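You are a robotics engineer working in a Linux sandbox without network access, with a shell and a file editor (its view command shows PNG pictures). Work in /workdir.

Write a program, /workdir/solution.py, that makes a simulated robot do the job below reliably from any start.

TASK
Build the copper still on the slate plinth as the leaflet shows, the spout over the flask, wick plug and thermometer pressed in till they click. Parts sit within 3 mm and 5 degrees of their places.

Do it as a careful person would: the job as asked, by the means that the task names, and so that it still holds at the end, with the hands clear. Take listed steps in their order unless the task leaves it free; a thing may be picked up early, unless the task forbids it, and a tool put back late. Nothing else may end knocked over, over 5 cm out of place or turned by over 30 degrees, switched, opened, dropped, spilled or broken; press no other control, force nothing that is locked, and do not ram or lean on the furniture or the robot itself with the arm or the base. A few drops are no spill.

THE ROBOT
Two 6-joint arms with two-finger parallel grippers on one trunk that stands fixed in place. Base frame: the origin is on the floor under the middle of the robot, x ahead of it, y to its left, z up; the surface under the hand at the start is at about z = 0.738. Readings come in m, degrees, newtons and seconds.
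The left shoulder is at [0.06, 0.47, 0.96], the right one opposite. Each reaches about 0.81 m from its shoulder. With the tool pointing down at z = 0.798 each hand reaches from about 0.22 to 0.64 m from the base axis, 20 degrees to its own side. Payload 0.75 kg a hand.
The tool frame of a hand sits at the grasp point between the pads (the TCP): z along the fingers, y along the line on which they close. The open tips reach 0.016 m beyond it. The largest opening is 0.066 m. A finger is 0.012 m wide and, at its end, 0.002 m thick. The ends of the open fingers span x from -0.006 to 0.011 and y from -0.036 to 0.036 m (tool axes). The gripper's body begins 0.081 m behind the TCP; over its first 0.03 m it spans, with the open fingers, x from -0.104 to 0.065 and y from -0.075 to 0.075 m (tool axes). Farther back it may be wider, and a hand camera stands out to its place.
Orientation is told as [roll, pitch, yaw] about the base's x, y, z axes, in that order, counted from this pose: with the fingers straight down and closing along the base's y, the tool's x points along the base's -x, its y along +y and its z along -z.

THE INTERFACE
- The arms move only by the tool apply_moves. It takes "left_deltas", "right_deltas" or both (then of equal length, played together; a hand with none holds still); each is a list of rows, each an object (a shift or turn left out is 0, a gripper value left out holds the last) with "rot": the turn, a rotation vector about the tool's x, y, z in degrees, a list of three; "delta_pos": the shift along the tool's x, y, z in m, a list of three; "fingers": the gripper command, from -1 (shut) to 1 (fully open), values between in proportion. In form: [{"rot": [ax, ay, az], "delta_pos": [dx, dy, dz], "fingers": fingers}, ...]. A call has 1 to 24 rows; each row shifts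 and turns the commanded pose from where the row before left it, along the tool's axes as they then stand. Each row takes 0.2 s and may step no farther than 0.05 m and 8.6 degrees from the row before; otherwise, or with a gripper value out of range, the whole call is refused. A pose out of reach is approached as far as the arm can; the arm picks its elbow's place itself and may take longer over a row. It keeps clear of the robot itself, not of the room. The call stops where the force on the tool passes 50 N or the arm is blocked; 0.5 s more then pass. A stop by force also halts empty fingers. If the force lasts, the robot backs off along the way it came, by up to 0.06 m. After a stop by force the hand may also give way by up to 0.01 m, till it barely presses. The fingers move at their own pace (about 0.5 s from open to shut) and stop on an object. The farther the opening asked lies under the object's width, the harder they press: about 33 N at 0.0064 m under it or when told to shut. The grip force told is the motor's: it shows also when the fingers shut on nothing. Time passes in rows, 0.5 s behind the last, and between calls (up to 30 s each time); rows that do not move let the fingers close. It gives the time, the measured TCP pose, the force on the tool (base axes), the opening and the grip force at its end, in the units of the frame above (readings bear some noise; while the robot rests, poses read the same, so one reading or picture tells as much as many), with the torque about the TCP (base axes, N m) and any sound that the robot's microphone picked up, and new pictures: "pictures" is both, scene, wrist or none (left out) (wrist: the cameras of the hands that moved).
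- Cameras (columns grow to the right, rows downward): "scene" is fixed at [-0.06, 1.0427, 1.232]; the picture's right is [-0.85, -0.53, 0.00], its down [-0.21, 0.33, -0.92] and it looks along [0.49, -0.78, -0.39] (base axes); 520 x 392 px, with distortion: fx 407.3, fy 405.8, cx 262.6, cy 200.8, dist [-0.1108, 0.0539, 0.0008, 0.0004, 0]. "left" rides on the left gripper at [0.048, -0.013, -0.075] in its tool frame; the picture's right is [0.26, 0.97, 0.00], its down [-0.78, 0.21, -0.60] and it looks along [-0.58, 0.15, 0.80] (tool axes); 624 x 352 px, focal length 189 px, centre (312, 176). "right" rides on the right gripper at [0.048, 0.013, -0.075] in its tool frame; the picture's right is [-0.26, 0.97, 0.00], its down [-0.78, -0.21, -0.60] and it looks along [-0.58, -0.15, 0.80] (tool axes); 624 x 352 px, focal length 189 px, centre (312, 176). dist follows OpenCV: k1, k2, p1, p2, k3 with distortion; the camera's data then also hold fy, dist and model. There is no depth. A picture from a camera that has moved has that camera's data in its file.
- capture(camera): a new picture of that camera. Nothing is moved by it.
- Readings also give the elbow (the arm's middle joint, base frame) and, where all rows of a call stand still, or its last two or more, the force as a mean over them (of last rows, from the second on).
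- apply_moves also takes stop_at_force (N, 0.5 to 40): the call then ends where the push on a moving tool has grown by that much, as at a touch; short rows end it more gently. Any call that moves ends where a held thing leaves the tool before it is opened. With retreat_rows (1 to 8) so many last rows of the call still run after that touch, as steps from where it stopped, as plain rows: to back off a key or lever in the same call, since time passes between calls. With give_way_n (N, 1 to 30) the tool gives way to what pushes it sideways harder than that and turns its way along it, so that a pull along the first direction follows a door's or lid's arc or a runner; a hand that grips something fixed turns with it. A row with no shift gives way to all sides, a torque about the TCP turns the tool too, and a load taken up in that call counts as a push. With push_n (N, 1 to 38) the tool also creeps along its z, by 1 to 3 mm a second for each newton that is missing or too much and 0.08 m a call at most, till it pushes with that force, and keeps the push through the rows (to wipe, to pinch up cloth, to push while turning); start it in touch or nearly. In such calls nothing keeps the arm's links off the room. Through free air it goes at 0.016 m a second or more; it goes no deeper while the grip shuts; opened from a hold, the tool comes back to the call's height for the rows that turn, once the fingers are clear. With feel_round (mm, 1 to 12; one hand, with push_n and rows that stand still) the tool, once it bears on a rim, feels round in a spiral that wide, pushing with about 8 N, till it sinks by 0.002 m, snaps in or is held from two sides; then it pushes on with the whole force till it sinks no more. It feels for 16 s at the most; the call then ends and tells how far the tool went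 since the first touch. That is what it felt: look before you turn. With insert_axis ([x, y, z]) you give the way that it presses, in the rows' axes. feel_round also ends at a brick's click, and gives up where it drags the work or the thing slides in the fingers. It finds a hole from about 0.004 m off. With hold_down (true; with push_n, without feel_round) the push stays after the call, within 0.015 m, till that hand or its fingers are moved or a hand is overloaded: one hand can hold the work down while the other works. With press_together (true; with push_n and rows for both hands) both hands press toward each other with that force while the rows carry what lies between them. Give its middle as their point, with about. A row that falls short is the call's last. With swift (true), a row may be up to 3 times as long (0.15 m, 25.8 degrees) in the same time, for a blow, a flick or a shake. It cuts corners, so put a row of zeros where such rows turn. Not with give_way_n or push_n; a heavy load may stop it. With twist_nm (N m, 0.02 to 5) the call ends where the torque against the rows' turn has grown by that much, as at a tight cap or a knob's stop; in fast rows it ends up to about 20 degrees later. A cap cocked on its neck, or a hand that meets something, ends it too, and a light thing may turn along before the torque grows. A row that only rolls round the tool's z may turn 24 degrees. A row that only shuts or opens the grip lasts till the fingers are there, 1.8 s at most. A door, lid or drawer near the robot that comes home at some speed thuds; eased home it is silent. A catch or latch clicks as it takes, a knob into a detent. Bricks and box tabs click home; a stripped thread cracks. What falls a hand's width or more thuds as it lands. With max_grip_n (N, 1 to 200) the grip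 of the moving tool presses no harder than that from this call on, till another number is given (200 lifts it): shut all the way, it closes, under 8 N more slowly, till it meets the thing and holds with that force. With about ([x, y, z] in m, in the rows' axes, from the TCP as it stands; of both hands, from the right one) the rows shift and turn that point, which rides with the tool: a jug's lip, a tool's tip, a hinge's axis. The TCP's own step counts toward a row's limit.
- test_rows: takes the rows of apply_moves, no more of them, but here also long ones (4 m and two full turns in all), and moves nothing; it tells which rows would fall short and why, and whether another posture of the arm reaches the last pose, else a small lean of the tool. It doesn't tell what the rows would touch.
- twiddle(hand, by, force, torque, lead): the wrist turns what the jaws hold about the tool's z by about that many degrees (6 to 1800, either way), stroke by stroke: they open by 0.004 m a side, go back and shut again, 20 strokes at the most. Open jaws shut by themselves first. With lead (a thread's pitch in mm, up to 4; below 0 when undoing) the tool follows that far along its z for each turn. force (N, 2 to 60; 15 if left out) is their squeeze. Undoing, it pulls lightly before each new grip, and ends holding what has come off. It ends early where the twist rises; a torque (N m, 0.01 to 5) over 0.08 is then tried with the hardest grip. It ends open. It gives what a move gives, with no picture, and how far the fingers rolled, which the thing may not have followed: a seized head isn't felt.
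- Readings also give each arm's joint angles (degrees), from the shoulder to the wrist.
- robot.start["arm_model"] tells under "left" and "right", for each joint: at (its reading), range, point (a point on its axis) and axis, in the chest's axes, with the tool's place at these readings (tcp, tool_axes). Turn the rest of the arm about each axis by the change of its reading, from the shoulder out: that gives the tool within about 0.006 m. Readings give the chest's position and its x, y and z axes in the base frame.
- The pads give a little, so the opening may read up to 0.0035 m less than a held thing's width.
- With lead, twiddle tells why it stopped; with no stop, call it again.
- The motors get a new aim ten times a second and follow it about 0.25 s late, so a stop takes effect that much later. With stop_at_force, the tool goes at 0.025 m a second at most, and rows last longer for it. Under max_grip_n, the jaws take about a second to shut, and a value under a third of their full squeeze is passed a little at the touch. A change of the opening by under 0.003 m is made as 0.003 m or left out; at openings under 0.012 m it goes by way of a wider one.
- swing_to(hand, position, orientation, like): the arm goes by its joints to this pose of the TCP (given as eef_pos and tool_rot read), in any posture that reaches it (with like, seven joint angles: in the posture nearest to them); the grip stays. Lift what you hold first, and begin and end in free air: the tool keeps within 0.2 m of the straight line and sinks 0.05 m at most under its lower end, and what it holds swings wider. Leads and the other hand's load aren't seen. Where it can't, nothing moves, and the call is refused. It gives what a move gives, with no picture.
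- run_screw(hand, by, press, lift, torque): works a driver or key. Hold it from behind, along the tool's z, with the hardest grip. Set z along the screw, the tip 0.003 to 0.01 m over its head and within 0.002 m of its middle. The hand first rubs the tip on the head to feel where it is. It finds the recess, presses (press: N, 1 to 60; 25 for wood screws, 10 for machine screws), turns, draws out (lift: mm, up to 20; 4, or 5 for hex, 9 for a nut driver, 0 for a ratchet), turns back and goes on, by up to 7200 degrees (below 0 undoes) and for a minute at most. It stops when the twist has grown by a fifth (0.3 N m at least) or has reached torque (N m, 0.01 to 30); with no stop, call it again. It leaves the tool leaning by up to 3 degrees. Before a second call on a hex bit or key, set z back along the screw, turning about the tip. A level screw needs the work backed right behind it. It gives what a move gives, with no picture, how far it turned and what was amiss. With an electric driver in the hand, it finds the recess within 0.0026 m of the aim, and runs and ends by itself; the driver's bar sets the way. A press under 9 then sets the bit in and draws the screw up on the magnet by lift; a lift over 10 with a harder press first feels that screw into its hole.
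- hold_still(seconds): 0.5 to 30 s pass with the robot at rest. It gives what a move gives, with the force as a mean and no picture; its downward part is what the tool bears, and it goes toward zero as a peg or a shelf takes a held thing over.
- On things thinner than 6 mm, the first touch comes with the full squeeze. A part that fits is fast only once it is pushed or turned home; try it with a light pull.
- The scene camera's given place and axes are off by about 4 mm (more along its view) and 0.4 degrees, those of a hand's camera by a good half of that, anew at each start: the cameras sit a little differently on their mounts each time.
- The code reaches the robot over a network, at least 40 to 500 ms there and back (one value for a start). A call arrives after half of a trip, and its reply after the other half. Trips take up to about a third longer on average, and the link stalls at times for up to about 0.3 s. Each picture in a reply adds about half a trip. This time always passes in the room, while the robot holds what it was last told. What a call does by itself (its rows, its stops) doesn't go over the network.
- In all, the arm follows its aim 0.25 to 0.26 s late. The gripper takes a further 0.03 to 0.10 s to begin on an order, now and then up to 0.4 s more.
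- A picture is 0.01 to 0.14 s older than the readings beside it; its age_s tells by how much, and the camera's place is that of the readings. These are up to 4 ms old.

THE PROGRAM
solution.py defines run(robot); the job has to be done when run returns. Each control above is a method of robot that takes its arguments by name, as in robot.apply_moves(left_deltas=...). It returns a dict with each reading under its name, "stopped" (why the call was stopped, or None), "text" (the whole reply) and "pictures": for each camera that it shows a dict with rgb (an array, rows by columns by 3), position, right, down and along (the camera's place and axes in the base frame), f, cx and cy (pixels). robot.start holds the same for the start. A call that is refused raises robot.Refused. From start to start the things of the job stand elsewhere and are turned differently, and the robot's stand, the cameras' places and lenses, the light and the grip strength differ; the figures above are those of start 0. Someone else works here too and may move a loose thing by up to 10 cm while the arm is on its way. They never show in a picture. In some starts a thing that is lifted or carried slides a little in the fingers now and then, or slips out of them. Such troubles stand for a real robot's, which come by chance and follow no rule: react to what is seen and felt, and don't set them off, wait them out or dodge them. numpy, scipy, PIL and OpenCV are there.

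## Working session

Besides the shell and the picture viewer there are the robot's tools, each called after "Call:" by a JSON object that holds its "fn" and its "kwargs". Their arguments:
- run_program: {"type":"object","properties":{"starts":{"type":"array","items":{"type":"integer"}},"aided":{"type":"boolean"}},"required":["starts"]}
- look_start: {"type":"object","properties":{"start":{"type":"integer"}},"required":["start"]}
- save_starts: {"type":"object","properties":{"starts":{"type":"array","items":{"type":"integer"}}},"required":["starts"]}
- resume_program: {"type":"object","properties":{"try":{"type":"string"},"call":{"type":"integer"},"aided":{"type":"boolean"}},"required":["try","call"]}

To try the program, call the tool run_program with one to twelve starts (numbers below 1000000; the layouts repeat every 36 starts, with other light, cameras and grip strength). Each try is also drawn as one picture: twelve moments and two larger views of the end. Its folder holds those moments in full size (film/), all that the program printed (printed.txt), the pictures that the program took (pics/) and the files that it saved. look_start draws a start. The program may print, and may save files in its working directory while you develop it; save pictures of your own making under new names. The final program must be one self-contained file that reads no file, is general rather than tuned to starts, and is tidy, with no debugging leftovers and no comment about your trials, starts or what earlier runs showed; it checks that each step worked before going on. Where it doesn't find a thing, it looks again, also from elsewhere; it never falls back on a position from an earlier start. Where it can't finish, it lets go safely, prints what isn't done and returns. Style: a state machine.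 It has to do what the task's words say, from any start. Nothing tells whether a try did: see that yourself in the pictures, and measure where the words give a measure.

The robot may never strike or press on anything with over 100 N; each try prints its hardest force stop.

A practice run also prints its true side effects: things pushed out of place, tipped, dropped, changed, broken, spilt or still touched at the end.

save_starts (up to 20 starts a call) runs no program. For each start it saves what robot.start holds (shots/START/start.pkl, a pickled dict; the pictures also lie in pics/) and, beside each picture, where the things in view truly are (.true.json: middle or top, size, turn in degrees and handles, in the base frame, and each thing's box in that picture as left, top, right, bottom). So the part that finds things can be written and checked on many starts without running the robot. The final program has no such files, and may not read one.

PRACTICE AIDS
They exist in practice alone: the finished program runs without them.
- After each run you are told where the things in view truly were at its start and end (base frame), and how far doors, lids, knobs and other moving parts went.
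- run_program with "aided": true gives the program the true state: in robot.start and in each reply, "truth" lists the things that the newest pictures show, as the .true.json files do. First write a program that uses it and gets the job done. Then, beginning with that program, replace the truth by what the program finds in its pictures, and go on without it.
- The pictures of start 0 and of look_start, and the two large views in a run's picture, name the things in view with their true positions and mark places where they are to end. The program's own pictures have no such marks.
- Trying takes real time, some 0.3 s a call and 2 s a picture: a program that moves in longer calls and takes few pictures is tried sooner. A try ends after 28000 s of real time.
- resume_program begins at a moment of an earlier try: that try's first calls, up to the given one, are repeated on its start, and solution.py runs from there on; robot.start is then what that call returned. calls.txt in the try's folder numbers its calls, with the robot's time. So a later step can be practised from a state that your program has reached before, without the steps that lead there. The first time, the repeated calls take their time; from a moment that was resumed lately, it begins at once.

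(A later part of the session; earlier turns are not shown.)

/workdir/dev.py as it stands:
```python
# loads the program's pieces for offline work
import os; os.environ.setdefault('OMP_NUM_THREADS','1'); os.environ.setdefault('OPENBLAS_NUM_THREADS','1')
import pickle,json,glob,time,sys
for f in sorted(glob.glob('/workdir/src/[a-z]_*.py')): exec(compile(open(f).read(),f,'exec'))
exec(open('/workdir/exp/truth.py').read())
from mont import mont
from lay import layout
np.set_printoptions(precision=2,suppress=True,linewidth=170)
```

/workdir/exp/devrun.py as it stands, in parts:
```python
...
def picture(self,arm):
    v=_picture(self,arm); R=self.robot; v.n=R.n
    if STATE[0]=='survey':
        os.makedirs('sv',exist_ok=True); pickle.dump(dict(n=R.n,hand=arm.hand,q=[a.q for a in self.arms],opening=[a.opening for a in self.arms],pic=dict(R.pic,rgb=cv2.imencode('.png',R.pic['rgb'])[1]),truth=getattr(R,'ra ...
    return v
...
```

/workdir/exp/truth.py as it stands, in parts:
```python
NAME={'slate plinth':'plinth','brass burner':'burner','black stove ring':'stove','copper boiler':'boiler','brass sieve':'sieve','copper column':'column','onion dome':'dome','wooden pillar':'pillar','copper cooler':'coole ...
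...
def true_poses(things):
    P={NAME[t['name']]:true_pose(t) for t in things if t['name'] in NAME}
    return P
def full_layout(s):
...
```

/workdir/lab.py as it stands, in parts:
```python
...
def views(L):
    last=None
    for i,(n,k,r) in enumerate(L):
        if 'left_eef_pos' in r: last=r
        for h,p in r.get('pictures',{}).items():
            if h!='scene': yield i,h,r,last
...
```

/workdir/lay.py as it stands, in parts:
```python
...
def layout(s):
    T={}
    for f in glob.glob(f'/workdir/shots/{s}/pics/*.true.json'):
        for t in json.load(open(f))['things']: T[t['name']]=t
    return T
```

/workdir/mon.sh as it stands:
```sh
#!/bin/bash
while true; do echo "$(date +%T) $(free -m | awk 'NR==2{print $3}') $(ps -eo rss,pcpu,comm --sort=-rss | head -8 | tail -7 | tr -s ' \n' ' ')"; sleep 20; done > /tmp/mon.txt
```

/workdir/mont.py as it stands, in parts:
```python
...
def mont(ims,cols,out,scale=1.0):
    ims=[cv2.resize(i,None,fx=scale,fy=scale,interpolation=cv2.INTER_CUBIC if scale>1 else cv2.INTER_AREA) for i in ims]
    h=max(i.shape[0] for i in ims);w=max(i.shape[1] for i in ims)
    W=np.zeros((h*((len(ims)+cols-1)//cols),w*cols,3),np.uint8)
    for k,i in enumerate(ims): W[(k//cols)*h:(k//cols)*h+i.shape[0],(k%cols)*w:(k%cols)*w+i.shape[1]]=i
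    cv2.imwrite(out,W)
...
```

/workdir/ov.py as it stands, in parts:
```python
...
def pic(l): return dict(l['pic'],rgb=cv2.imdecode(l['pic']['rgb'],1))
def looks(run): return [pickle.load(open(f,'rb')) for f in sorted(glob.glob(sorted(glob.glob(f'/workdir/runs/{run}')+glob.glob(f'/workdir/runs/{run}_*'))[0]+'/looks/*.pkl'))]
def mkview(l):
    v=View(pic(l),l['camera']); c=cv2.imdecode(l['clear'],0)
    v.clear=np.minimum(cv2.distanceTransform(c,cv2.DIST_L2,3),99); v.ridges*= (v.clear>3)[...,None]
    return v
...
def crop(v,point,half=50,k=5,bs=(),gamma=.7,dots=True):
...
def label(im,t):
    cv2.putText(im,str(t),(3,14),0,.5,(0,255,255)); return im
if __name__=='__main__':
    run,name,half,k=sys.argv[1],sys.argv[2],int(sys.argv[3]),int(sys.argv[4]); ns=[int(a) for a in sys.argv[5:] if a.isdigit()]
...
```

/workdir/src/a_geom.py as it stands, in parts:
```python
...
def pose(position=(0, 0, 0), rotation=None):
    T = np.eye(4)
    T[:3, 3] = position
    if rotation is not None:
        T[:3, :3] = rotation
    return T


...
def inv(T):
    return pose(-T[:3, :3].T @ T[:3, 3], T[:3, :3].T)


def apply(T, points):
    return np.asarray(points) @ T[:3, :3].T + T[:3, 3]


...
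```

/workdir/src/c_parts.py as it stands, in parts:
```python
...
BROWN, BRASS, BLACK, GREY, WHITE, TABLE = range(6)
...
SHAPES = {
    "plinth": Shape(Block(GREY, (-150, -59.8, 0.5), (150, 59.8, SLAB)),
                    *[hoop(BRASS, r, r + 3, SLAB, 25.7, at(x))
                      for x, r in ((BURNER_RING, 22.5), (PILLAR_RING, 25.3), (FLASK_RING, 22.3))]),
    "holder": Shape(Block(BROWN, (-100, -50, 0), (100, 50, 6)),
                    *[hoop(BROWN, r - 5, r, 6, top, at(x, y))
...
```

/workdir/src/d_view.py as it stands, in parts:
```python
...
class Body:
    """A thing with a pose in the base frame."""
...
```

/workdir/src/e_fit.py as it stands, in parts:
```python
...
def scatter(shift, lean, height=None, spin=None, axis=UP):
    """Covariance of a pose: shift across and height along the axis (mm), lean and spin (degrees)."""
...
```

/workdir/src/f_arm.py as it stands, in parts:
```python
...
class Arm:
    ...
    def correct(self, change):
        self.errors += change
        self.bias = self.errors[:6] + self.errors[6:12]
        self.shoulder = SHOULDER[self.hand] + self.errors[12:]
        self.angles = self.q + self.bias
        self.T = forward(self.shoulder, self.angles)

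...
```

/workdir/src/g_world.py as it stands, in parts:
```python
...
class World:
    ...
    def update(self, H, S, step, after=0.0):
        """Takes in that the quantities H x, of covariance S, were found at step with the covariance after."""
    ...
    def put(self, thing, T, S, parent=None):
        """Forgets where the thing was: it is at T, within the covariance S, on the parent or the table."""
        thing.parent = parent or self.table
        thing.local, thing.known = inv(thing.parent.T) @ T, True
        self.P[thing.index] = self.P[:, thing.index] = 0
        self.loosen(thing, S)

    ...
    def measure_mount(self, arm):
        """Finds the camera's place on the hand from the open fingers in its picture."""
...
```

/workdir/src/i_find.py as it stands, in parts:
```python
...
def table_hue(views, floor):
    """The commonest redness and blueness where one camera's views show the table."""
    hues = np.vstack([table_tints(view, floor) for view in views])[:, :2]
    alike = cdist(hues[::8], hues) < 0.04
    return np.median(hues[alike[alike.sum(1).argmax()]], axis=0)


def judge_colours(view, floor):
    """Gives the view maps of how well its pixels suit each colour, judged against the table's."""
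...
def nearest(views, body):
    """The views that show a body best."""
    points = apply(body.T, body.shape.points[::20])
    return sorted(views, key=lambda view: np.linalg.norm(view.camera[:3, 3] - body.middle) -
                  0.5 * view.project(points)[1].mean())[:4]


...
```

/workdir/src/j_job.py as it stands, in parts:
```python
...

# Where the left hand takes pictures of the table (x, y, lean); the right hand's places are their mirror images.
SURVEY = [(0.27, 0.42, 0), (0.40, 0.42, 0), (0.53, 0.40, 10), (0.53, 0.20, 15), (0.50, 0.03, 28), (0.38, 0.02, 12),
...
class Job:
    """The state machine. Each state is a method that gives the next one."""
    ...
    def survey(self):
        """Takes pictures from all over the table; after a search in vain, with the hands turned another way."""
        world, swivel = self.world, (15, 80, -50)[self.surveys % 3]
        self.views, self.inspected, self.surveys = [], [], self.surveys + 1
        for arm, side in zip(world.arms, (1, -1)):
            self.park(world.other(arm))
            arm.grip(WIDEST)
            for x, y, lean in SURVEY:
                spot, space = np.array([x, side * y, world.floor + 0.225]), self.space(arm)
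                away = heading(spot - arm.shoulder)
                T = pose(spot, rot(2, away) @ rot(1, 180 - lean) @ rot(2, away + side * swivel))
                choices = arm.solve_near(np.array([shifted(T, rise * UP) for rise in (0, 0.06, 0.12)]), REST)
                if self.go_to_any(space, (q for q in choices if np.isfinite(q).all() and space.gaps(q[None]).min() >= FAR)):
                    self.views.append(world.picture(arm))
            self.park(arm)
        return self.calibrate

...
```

Call:
{"fn": "run_program", "kwargs": {"starts": [0,5,9,12], "aided": true}}

```text
start 0: the program ran to its end; ended at 723 s after 465 calls; force stops 0; side effects: none; picture: runs/018_start0/film.png
truly, at the start (base frame, m): slate plinth middle [0.447, 0.114, 0.751], turned -83.0 degrees; brass burner middle [0.295, 0.131, 0.752], turned -52.0 degrees; black stove ring middle [0.443, 0.381, 0.767], turned 27.0 degrees; copper boiler middle [0.438, 0.53, 0.778], turned -123.0 degrees; brass sieve middle [0.538, 0.298, 0.755], turned -127.0 degrees; copper column middle [0.307, 0.298, 0.763], turned 91.0 degrees; onion dome middle [0.301, 0.399, 0.77], turned 26.0 degrees; wooden pillar middle [0.319, -0.113, 0.779], turned 178.0 degrees; copper cooler middle [0.266, 0.009, 0.779], turned 108.0 degrees; cooling coil middle [0.357, -0.198, 0.785], turned -99.0 degrees; receiving flask middle [0.436, -0.308, 0.769], turned 161.0 degrees; swan neck pipe middle [0.63, -0.15, 0.79], turned -77.0 degrees; wick plug middle [0.558, -0.162, 0.755], turned -29.0 degrees; round thermometer middle [0.613, -0.03, 0.751], turned -104.0 degrees; knurled spindle middle [0.342, 0.636, 0.788], turned -83.0 degrees; black hand wheel middle [0.256, 0.633, 0.754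], turned -83.0 degrees
truly, at the end (base frame, m): slate plinth middle [0.447, 0.114, 0.751], turned -83.0 degrees; brass burner middle [0.438, 0.198, 0.772], turned -22.0 degrees; black stove ring middle [0.443, 0.381, 0.767], turned 27.0 degrees; copper boiler middle [0.438, 0.53, 0.778], turned -123.0 degrees; brass sieve middle [0.538, 0.298, 0.755], turned -127.0 degrees; copper column middle [0.307, 0.298, 0.763], turned 91.0 degrees; onion dome middle [0.301, 0.399, 0.77], turned 26.0 degrees; wooden pillar middle [0.451, 0.08, 0.799], turned -161.0 degrees; copper cooler middle [0.266, 0.009, 0.779], turned 108.0 degrees; cooling coil middle [0.357, -0.198, 0.785], turned -99.0 degrees; receiving flask middle [0.459, 0.008, 0.789], turned 93.0 degrees; swan neck pipe middle [0.63, -0.15, 0.79], turned -77.0 degrees; wick plug middle [0.558, -0.162, 0.755], turned -29.0 degrees; round thermometer middle [0.613, -0.03, 0.751], turned -104.0 degrees; knurled spindle middle [0.342, 0.636, 0.788], turned -83.0 degrees; black hand wheel middle [0.256, 0.633, 0.754], turned -83.0 degrees
TROUBLE 54 lift the left arm fell short (stopped in row 6 (left hand): the held thing left the tool; the commanded pose is now the measured one)
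TROUBLE 177 insert the right arm has no straight way
Not in place: wick, stove, boiler, sieve, column, dome, cooler, coil, pipe, thermometer

start 5: the program ran to its end; ended at 524 s after 319 calls; force stops 0; side effects: none; picture: runs/018_start5/film.png
truly, at the start (base frame, m): slate plinth middle [0.516, -0.037, 0.762], turned -97.0 degrees; brass burner middle [0.357, 0.086, 0.762], turned -143.0 degrees; black stove ring middle [0.365, 0.232, 0.777], turned -30.0 degrees; copper boiler middle [0.518, 0.4, 0.788], turned -162.0 degrees; brass sieve middle [0.311, -0.05, 0.766], turned -84.0 degrees; copper column middle [0.287, 0.323, 0.773], turned -7.0 degrees; onion dome middle [0.347, 0.438, 0.78], turned 0.0 degrees; wooden pillar middle [0.261, -0.244, 0.789], turned 154.0 degrees; copper cooler middle [0.223, -0.357, 0.79], turned -93.0 degrees; cooling coil middle [0.394, -0.031, 0.795], turned -95.0 degrees; receiving flask middle [0.318, -0.326, 0.78], turned -164.0 degrees; swan neck pipe middle [0.457, -0.341, 0.801], turned -96.0 degrees; wick plug middle [0.585, -0.325, 0.758], turned 116.0 degrees; round thermometer middle [0.357, -0.454, 0.764], turned 171.0 degrees; pipe holder middle [0.432, -0.339, 0.781], turned -96.0 degrees
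truly, at the end (base frame, m): slate plinth middle [0.516, -0.038, 0.762], turned -97.0 degrees; brass burner middle [0.526, 0.046, 0.782], turned -135.0 degrees; black stove ring middle [0.365, 0.232, 0.777], turned -30.0 degrees; copper boiler middle [0.518, 0.4, 0.788], turned -162.0 degrees; brass sieve middle [0.311, -0.05, 0.766], turned -84.0 degrees; copper column middle [0.287, 0.323, 0.773], turned -7.0 degrees; onion dome middle [0.347, 0.438, 0.78], turned 0.0 degrees; wooden pillar middle [0.512, -0.072, 0.81], turned 147.0 degrees; copper cooler middle [0.223, -0.357, 0.79], turned -93.0 degrees; cooling coil middle [0.394, -0.031, 0.795], turned -95.0 degrees; receiving flask middle [0.504, -0.144, 0.8], turned -152.0 degrees; swan neck pipe middle [0.457, -0.341, 0.801], turned -96.0 degrees; wick plug middle [0.526, 0.047, 0.802], turned 173.0 degrees; round thermometer middle [0.357, -0.454, 0.764], turned 171.0 degrees; leaflet middle [0.684, 0.387, 0.881], turned -91.0 degrees; pipe holder middle [0.432, -0.339, 0.781], turned -96.0 degrees

start 9: the program ran to its end; ended at 417 s after 329 calls; force stops 0; side effects: none; picture: runs/018_start9/film.png
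truly, at the start (base frame, m): slate plinth middle [0.593, -0.145, 0.754], turned -47.0 degrees; brass burner middle [0.405, 0.312, 0.755], turned -95.0 degrees; black stove ring middle [0.552, 0.12, 0.77], turned -118.0 degrees; copper boiler middle [0.557, 0.266, 0.781], turned 14.0 degrees; brass sieve middle [0.387, -0.078, 0.758], turned 178.0 degrees; copper column middle [0.413, 0.137, 0.766], turned -119.0 degrees; onion dome middle [0.338, 0.038, 0.773], turned 25.0 degrees; wooden pillar middle [0.358, -0.375, 0.782], turned 145.0 degrees; copper cooler middle [0.336, -0.465, 0.782], turned -4.0 degrees; cooling coil middle [0.311, -0.214, 0.788], turned -50.0 degrees; receiving flask middle [0.377, -0.301, 0.772], turned -94.0 degrees; swan neck pipe middle [0.538, -0.406, 0.793], turned -96.0 degrees; wick plug middle [0.601, -0.362, 0.75], turned 154.0 degrees; round thermometer middle [0.582, -0.426, 0.754], turned -163.0 degrees; pipe holder middle [0.513, -0.404, 0.774], turned -96.0 degrees; knurled spindle middle [0.502, 0.418, 0.791], turned -96.0 degrees
truly, at the end (base frame, m): slate plinth middle [0.593, -0.145, 0.754], turned -47.0 degrees; brass burner middle [0.535, -0.082, 0.775], turned -150.0 degrees; black stove ring middle [0.552, 0.12, 0.77], turned -118.0 degrees; copper boiler middle [0.557, 0.266, 0.781], turned 14.0 degrees; brass sieve middle [0.387, -0.078, 0.758], turned 178.0 degrees; copper column middle [0.413, 0.137, 0.766], turned -119.0 degrees; onion dome middle [0.338, 0.038, 0.773], turned 25.0 degrees; wooden pillar middle [0.616, -0.17, 0.802], turned -150.0 degrees; copper cooler middle [0.336, -0.465, 0.782], turned -4.0 degrees; cooling coil middle [0.311, -0.214, 0.788], turned -50.0 degrees; receiving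 flask middle [0.667, -0.223, 0.792], turned 174.0 degrees; swan neck pipe middle [0.538, -0.406, 0.793], turned -96.0 degrees; wick plug middle [0.535, -0.082, 0.794], turned 147.0 degrees; round thermometer middle [0.582, -0.426, 0.754], turned -163.0 degrees; pipe holder middle [0.513, -0.404, 0.774], turned -96.0 degrees; black hand wheel middle [0.418, 0.433, 0.757], turned -96.0 degrees

start 12: the program ran to its end; ended at 704 s after 449 calls; force stops 0; side effects: none; picture: runs/018_start12/film.png
truly, at the start (base frame, m): slate plinth middle [0.426, -0.014, 0.757], turned -94.0 degrees; brass burner middle [0.293, 0.211, 0.757], turned 116.0 degrees; black stove ring middle [0.447, 0.237, 0.772], turned -105.0 degrees; copper boiler middle [0.506, 0.358, 0.783], turned -59.0 degrees; brass sieve middle [0.611, -0.042, 0.761], turned 169.0 degrees; copper column middle [0.566, 0.178, 0.768], turned -150.0 degrees; onion dome middle [0.284, 0.053, 0.775], turned 48.0 degrees; wooden pillar middle [0.272, -0.179, 0.784], turned 162.0 degrees; copper cooler middle [0.39, -0.425, 0.785], turned -13.0 degrees; cooling coil middle [0.589, -0.134, 0.79], turned -170.0 degrees; receiving flask middle [0.285, -0.062, 0.774], turned -77.0 degrees; swan neck pipe middle [0.583, -0.332, 0.796], turned -85.0 degrees; wick plug middle [0.311, -0.31, 0.753], turned 95.0 degrees; round thermometer middle [0.391, -0.333, 0.757], turned 132.0 degrees; pipe holder middle [0.558, -0.334, 0.776], turned -85.0 degrees; knurled spindle middle [0.39, 0.519, 0.794], turned -87.0 degrees
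truly, at the end (base frame, m): slate plinth middle [0.426, -0.015, 0.757], turned -94.0 degrees; brass burner middle [0.433, 0.071, 0.777], turned 118.0 degrees; black stove ring middle [0.447, 0.237, 0.772], turned -105.0 degrees; copper boiler middle [0.506, 0.358, 0.783], turned -59.0 degrees; brass sieve middle [0.611, -0.042, 0.761], turned 169.0 degrees; copper column middle [0.566, 0.178, 0.768], turned -150.0 degrees; onion dome middle [0.284, 0.053, 0.775], turned 48.0 degrees; wooden pillar middle [0.423, -0.049, 0.804], turned 157.0 degrees; copper cooler middle [0.39, -0.425, 0.785], turned -13.0 degrees; cooling coil middle [0.589, -0.134, 0.79], turned -170.0 degrees; receiving flask middle [0.418, -0.122, 0.794], turned -97.0 degrees; swan neck pipe middle [0.583, -0.332, 0.796], turned -85.0 degrees; wick plug middle [0.432, 0.071, 0.796], turned -137.0 degrees; round thermometer middle [0.391, -0.333, 0.757], turned 132.0 degrees; leaflet middle [0.706, 0.396, 0.876], turned -87.0 degrees; pipe holder middle [0.558, -0.334, 0.776], turned -85.0 degrees
```

```bash
cd /workdir; tail -25 /tmp/mon.txt | cut -c1-150 | awk 'NR%5==0'; pkill -f mon.sh; cat > ds.sh <<'EOF'
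#!/bin/bash
# short view of a dev log
grep -E "^(TROUBLE|survey|inspect|approach|retry|push_home|put_aside|Not|The|Trace)|find .* no|find (wick|ther)|SOUND|STOPPED|REFUSED|true seat" /workdir/runs/$1/dev.txt | cut -c1-${2:-170}
EOF
chmod +x ds.sh; ./ds.sh 018_start0 | head -70
```

```text
survey  call 0 t=0 real=0
   find flask no  47,39@44,-31t0*4mm 23,23@61,34t0 23,12@62,-3t0 0s
   find thermometer YES *3mm 48,44@61,-3t0*3mm 51,24@57,49t49 48,24@59,41t49 3s
   find wick no  39,26@56,-16t90*3mm 11,21@37,-20t127 17,13@26,5t60 3s
   find wick no  44,24@56,-16t90*4mm 16,24@27,2t60 10,30@36,-20t0 3s
   find wick no  46,26@56,-16t90*4mm 9,29@36,-20t0 15,19@27,2t127 2s
inspect  call 37 t=46 real=96
   find wick no  50,32@56,-16t90*3mm 12,28@36,-20t90 15,18@26,1t127 4s
approach burner call 43 t=87 real=121 left final=True cost=0.9 q=[-55.  33. 104.   0.  42.   5.]
  STOPPED 53 stopped in row 6 (left hand): the held thing left the tool; the commanded pose is now the measured one []
TROUBLE 54 lift the left arm fell short (stopped in row 6 (left hand): the held thing left the tool; the commanded pose is now the measured one)
survey burner call 57 t=118 real=137
   find wick no  42,28@56,-16t90*4mm 12,29@36,-21t127 16,17@26,2t60 3s
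   find wick no  47,29@56,-16t90*5mm 13,24@36,-21t127 17,18@27,1t60 2s
inspect burner call 93 t=160 real=175
   find wick no  46,30@56,-16t90*4mm 13,22@36,-20t90 16,18@31,32t180 4s
approach burner call 99 t=182 real=192 left final=True cost=0.9 q=[-55.  33. 105.   0.  42.   5.]
   true seat [-84.5   1.3  20.5] model [-85.   0.  20.] vs plinth [0.5 1.3 0.5] est [0.4 0.5 0.3]
approach flask call 151 t=251 real=250 right final=True cost=1.5 q=[19. 35. 93.  9. 65. 29.]
TROUBLE 177 insert the right arm has no straight way
put_aside flask call 177 t=288 real=279
   true seat [  23.2 -130.8    0.5] model [107.8   0.   20. ] vs plinth [ -84.6 -130.8  -19.5] est [ -83.2 -130.8  -19.5]
approach flask call 195 t=312 real=301 left final=True cost=1.0 q=[-56.  31. 100.  -2.  37.   5.]
   true seat [106.7  -1.   20.5] model [107.8   0.   20. ] vs plinth [-1.1 -1.   0.5] est [-0.1 -0.2 -0.1]
approach pillar call 236 t=364 real=347 left final=True cost=1.4 q=[-67.  53.  55.   4.  48.  -9.]
   true seat [34.2 -0.2 20.5] model [35.  0. 20.] vs plinth [-0.8 -0.2  0.5] est [-0.1 -0.   0.1]
survey wick call 290 t=428 real=398
   find wick no  48,28@56,-16t90*4mm 12,26@36,-20t90 18,12@29,31t60 2s
inspect wick call 327 t=476 real=437
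   find wick no  50,31@56,-16t90*4mm 19,14@26,2t90 16,13@25,4t90 4s
survey wick call 333 t=492 real=452
   find wick no  36,20@57,-16t60*12mm 9,19@26,1t60 12,14@31,27t127 3s
inspect wick call 370 t=548 real=493
   find wick no  43,34@56,-16t90*4mm 10,22@30,28t180 14,16@32,31t90 5s
survey wick call 377 t=567 real=510
   find wick no  46,24@56,-16t90*4mm 15,23@25,2t127 17,19@36,-21t127 2s
inspect wick call 414 t=622 real=552
   find wick no  47,28@56,-16t90*4mm 19,18@25,2t127 11,21@35,-21t90 4s
survey wick call 421 t=644 real=569
   find wick no  49,27@56,-16t90*4mm 15,26@36,-20t90 20,16@26,1t90 2s
inspect wick call 458 t=695 real=610
   find wick no  48,30@56,-16t90*4mm 18,21@31,32t127 9,25@36,-20t180 4s
Not in place: wick, stove, boiler, sieve, column, dome, cooler, coil, pipe, thermometertail: cannot open '/tmp/mon.txt' for reading: No such file or directory
```

```bash
cd /workdir && for s in 5 9 12; do echo == $s; ./ds.sh 018_start$s 150 | grep -v "true seat"; done
```

```text
== 5
survey  call 0 t=0 real=0
   find thermometer no  60,25@60,19t90 55,21@61,57t90 48,22@58,35t49 3s
   find wick no  50,29@59,-33t90*4mm 17,32@50,62t180 21,16@46,-0t60 3s
   find thermometer no  57,21@61,57t90 43,23@59,36t49 46,19@59,27t49 2s
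   find wick no  48,32@59,-33t90*2mm 16,33@50,62t180 22,15@35,-47t0 3s
inspect  call 37 t=50 real=94
   find thermometer no  46,20@59,27t49 48,20@61,56t90 43,18@58,35t49 3s
   find wick YES *2mm 47,43@59,-33t90*2mm 18,34@50,62t180 20,19@18,-38t127 4s
   find thermometer no  50,21@60,28t49 45,16@61,59t49 45,16@59,34t49 2s
inspect  call 44 t=95 real=128
   find thermometer no  51,20@60,21t90 48,20@61,56t90 48,17@61,26t49 4s
inspect  call 52 t=127 real=149
   find thermometer no  62,13@61,20t49 53,15@61,26t49 52,24@60,32t90 5s
inspect  call 61 t=152 real=168
   find thermometer no  53,14@61,27t49 51,12@61,20t49 54,14@61,32t49 6s
approach burner call 70 t=177 real=190 left final=True cost=2.1 q=[-59.  34. 102.  34.  30. -71.]
approach flask call 118 t=247 real=247 right final=True cost=0.9 q=[ 29.  10. 132.  -0.  38.  -1.]
approach pillar call 166 t=310 real=301 right final=True cost=1.4 q=[ 49.   3. 138.  -2.  27.   6.]
approach wick call 208 t=367 real=347 right final=False cost=7.7 q=[  15.   52.   63.    2.   65. -102.]
approach wick call 239 t=415 real=376 left final=True cost=5.3 q=[-52.  51.  74. -29.  81. -41.]
push_home wick call 293 t=485 real=444
  SOUND 315 ['heard: snap']
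approach stove call 319 t=523 real=471 left final=True cost=3.4 q=[-52.  31. 104.  32.  61.  48.]
== 9
survey  call 0 t=0 real=0
   find thermometer YES *2mm 36,42@58,-42t0*2mm 56,24@68,6t90 52,25@71,6t90 3s
   find wick no  38,32@60,-36t60*2mm 15,24@62,50t180 22,18@37,-46t60 3s
   find wick no  43,37@60,-36t90*2mm 14,31@62,51t0 12,28@29,-22t0 3s
inspect  call 37 t=40 real=88
   find wick YES *2mm 40,44@60,-36t90*2mm 15,31@62,50t0 13,21@29,-46t0 4s
approach burner call 46 t=83 real=117 left final=False cost=3.2 q=[-24.  29. 113.   0.  37.   5.]
approach burner call 73 t=127 real=143 right final=True cost=1.3 q=[61. 40. 90.  1. 38.  0.]
approach flask call 123 t=183 real=187 right final=True cost=2.1 q=[ 17.  32. 103.  23.  68.  34.]
approach pillar call 174 t=239 real=240 right final=True cost=2.0 q=[ 35.  21. 118. -28.  62. -37.]
approach wick call 222 t=296 real=289 right final=False cost=8.1 q=[  12.   55.   59.    2.   68. -143.]
approach wick call 255 t=336 real=316 right final=True cost=5.5 q=[37. 57. 65. 20. 89. 31.]
push_home wick call 305 t=390 real=367
  SOUND 324 ['heard: snap']
approach stove call 329 t=417 real=385 left final=False cost=6.0 q=[-36.  55.  55.   2.  58.  -7.]
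== 12
survey  call 0 t=0 real=0
   find flask no  23,15@63,30t0 21,14@62,57t0 26,12@60,41t0 0s
   find thermometer YES *3mm 28,42@38,-34t0*3mm 43,21@60,37t49 46,20@62,39t90 2s
   find wick no  35,24@30,-31t0*4mm 16,30@58,-40t0 16,31@50,60t180 4s
   find flask no  16,19@46,23t0 20,13@63,31t0 16,14@62,56t0 0s
   find wick no  51,30@30,-31t90*3mm 14,29@51,61t180 18,20@61,45t127 3s
inspect  call 37 t=44 real=87
   find flask no  19,19@61,69t0 21,16@64,19t0 25,13@63,41t0 0s
   find wick no  54,34@30,-31t90*3mm 15,28@51,61t180 19,20@61,46t127 5s
inspect  call 43 t=82 real=109
   find flask no  25,18@62,58t0 20,16@63,41t0 20,16@64,19t0 0s
   find wick no  50,38@30,-31t90*3mm 19,24@58,-41t127 13,29@50,61t180 6s
inspect  call 52 t=106 real=129
   find flask no  25,19@62,58t0 26,16@64,19t0 18,17@62,70t0 0s
   find wick no  49,38@30,-31t90*3mm 12,28@50,61t180 17,19@61,46t127 6s
approach burner call 61 t=135 real=152 left final=True cost=1.0 q=[-48.  24. 120.   0.  36.  -3.]
survey flask call 105 t=194 real=194
   find flask no  18,20@63,41t0 21,17@64,19t0 16,14@39,10t0 0s
   find wick no  54,28@30,-31t90*4mm 17,32@51,61t180 20,21@61,45t90 3s
inspect flask call 142 t=242 real=231
   find flask no  20,21@63,41t0 21,18@64,19t0 19,15@59,38t0 0s
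   find wick no  51,34@30,-31t90*4mm 17,32@51,61t180 17,32@58,-40t0 4s
inspect flask call 148 t=255 real=245
   find flask no  22,15@62,58t0 20,10@75,62t0 18,10@39,7t0 0s
   find wick no  57,33@30,-31t90*3mm 14,26@50,61t180 17,16@60,68t127 6s
survey flask call 158 t=281 real=267
   find flask no  22,21@62,58t0 19,21@64,21t0 15,18@63,41t0 36,24@63,22t100 29,22@61,56t100 26,21@63,27t100 1s
   find wick no  42,35@31,-31t90*4mm 18,21@42,-44t180 19,14@58,-43t0 3s
inspect flask call 195 t=337 real=308
   find flask no  25,20@62,58t0 20,21@64,21t0 15,15@62,39t0 36,23@63,22t100 30,17@61,56t100 16,22@63,20t180 1s
   find wick no  42,39@31,-31t90*4mm 18,16@42,-44t180 16,15@61,45t127 4s
inspect flask call 202 t=355 real=325
   find flask no  19,26@64,22t100 19,18@62,58t0 14,19@61,39t0 34,22@63,22t100 22,21@62,50t100 23,18@63,59t100 3s
   find wick no  41,41@30,-31t90*3mm 18,20@61,45t90 16,17@43,-44t127 4s
survey flask call 213 t=387 real=349
   find wick no  51,34@31,-31t90*4mm 17,25@51,61t180 20,18@42,-45t0 3s
   find wick no  50,39@31,-31t90*4mm 25,19@43,-44t60 20,15@22,-3t0 3s
inspect flask call 249 t=440 real=391
   find wick YES *3mm 53,42@30,-31t90*3mm 20,28@51,61t180 24,17@42,-44t127 4s
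approach flask call 255 t=459 real=409 right final=True cost=0.7 q=[61. 35. 90. -0. 56.  1.]
approach pillar call 301 t=519 real=459 right final=True cost=1.0 q=[ 53.  17. 117.   0.  46.  -7.]
approach wick call 350 t=577 real=510 right final=False cost=8.2 q=[ 31.  18. 133.   4.  28. -67.]
approach wick call 376 t=614 real=533 right final=True cost=5.6 q=[ 33.  30. 134. 107.  37.  22.]
push_home wick call 431 t=678 real=598
  SOUND 444 ['heard: snap']
approach stove call 449 t=704 real=617 left final=True cost=2.3 q=[-31.  34.  92.   0.  54.  -1.]
```

```bash
cd /workdir && cat > d12.py <<'EOF'
from ov import *
ims=[]
for run in sys.argv[2:]:
  for l in [l for l in looks(run) if l['state']=='inspect'][:6]:
    v=mkview(l); n=sys.argv[1]
    t=[t for t in l['raw'] if NAME.get(t['name'])==n]
    if not t: continue
    P=full_layout(int(run.split('start')[1])); mid=apply(l['bodies']['plinth']@inv(P['plinth']),t[0]['centre'])
    ims.append(label(crop(v,mid,30,4,gamma=.9),f"{run[9:]} {l['n']} d{np.linalg.norm(mid-v.camera[:3,3])*100:.0f}"))
mont(ims,6,'v/o.png')
EOF
python d12.py wick 018_start0 018_start5 018_start9 018_start12
```

```text
(no output)
```

View /workdir/v/o.png

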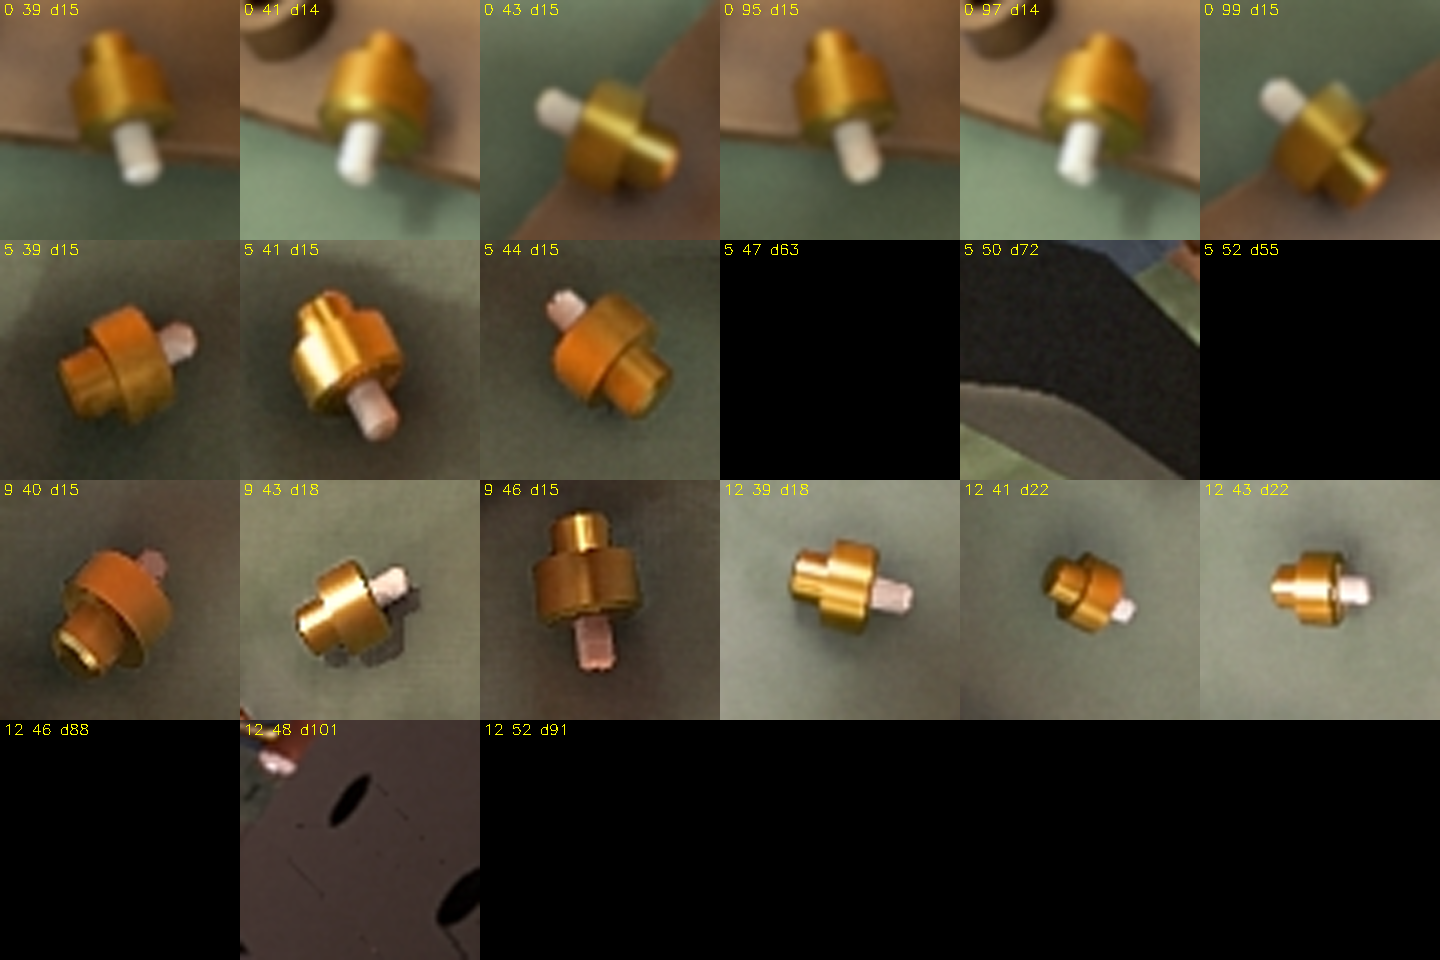

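```bash
cd /workdir && cat > rv.py <<'EOF'
# replay of the surveys of a dev run
from ov import *
class Rob:
    def __init__(s,k): s.start=pickle.load(open(f'/workdir/shots/{k%36}/start.pkl','rb'))
    def capture(s,camera): return {'pictures':{camera:s.pic}}
def raw_views(run,which=0):
    if os.path.exists(f'/workdir/runs/{run}/survey.pkl'): return pickle.load(open(f'/workdir/runs/{run}/survey.pkl','rb'))['views']
    L=[pickle.load(open(f,'rb')) for f in sorted(glob.glob(f'/workdir/runs/{run}/sv/*.pkl'))]; G=[[]]
    for l in L:
        if G[-1] and G[-1][-1]['hand']=='right' and l['hand']=='left': G.append([])
        G[-1].append(l)
    return G[which]
def replay(run,which=0):
    k=int(run.split('start')[1]); R=Rob(k); J=Job(R); W=J.world; seen=set()
    for v in raw_views(run,which):
        for a,q,o in zip(W.arms,v['q'],v['opening']): a.q=q; a.opening=o; a.correct(0)
        arm=W.arms[v['hand']=='right']; R.pic=pic(v)
        if arm.hand not in seen: seen.add(arm.hand); W.measure_mount(arm)
        J.views.append(W.picture(arm))
    J.surveys=1; J.P=full_layout(k); J.raw={NAME[n]:t for s in (k%36,) for n,t in layout(s).items() if n in NAME}
    for v in raw_views(run,which):
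        if v['truth']: J.P.update(true_poses(v['truth'])); J.raw.update({NAME[t['name']]:t for t in v['truth'] if t['name'] in NAME})
    return J
def mid(J,n): return apply(J.world.things['plinth'].T@inv(J.P['plinth']),J.raw[n]['centre'])
def solve(J):
    s=J.calibrate
    while s.__name__ in('calibrate','review','search'): V=J.views; s=s()
    J.views=V; return s.__name__
def cached(run):
    J=replay(run); W=J.world; f=f'/workdir/cache/{run}.pkl'
    if os.path.exists(f):
        P,cams,tab=pickle.load(open(f,'rb')); W.table.local=tab
        for v,c in zip(J.views,cams): v.camera=c
        for n,T in P.items(): W.put(W.things[n],T,scatter(1,1))
        for a in W.arms: a.hue=table_hue([v for v in J.views if v.arm is a],W.floor)
        for v in J.views: judge_colours(v,W.floor)
    else:
        solve(J); pickle.dump(({n:t.T for n,t in W.things.items() if t.known},[v.camera for v in J.views],W.table.T),open(f,'wb'))
    return J
RUNS=[f'017_start{k}' for k in (38,39,41,42,43,46,52,53,55,57,60,67)]+[f'018_start{k}' for k in (0,5,9,12)]
if __name__=='__main__':
    ims=[]
    for a in sys.argv[1:]:
        run,n=a.split(':'); J=cached(run); m=mid(J,n); b=Body(n,SHAPES[n],pose(m-SHAPES[n].middle)); h=50 if n=='flask' else 33
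        for v in nearest(J.views,b):
            ims.append(label(crop(v,m,h,200//h//2,gamma=.9),run[4:])); rgb=v.rgb
            v.rgb=(v.colours[...,[WHITE,TABLE,GREY]]*255).astype(np.uint8); ims.append(crop(v,m,h,200//h//2,gamma=1)); v.rgb=rgb
    mont(ims,8,'v/o.png')
EOF
mkdir -p cache; python rv.py 018_start12:flask 017_start41:flask 018_start5:thermometer 017_start41:thermometer
```

```text
(no output)
```

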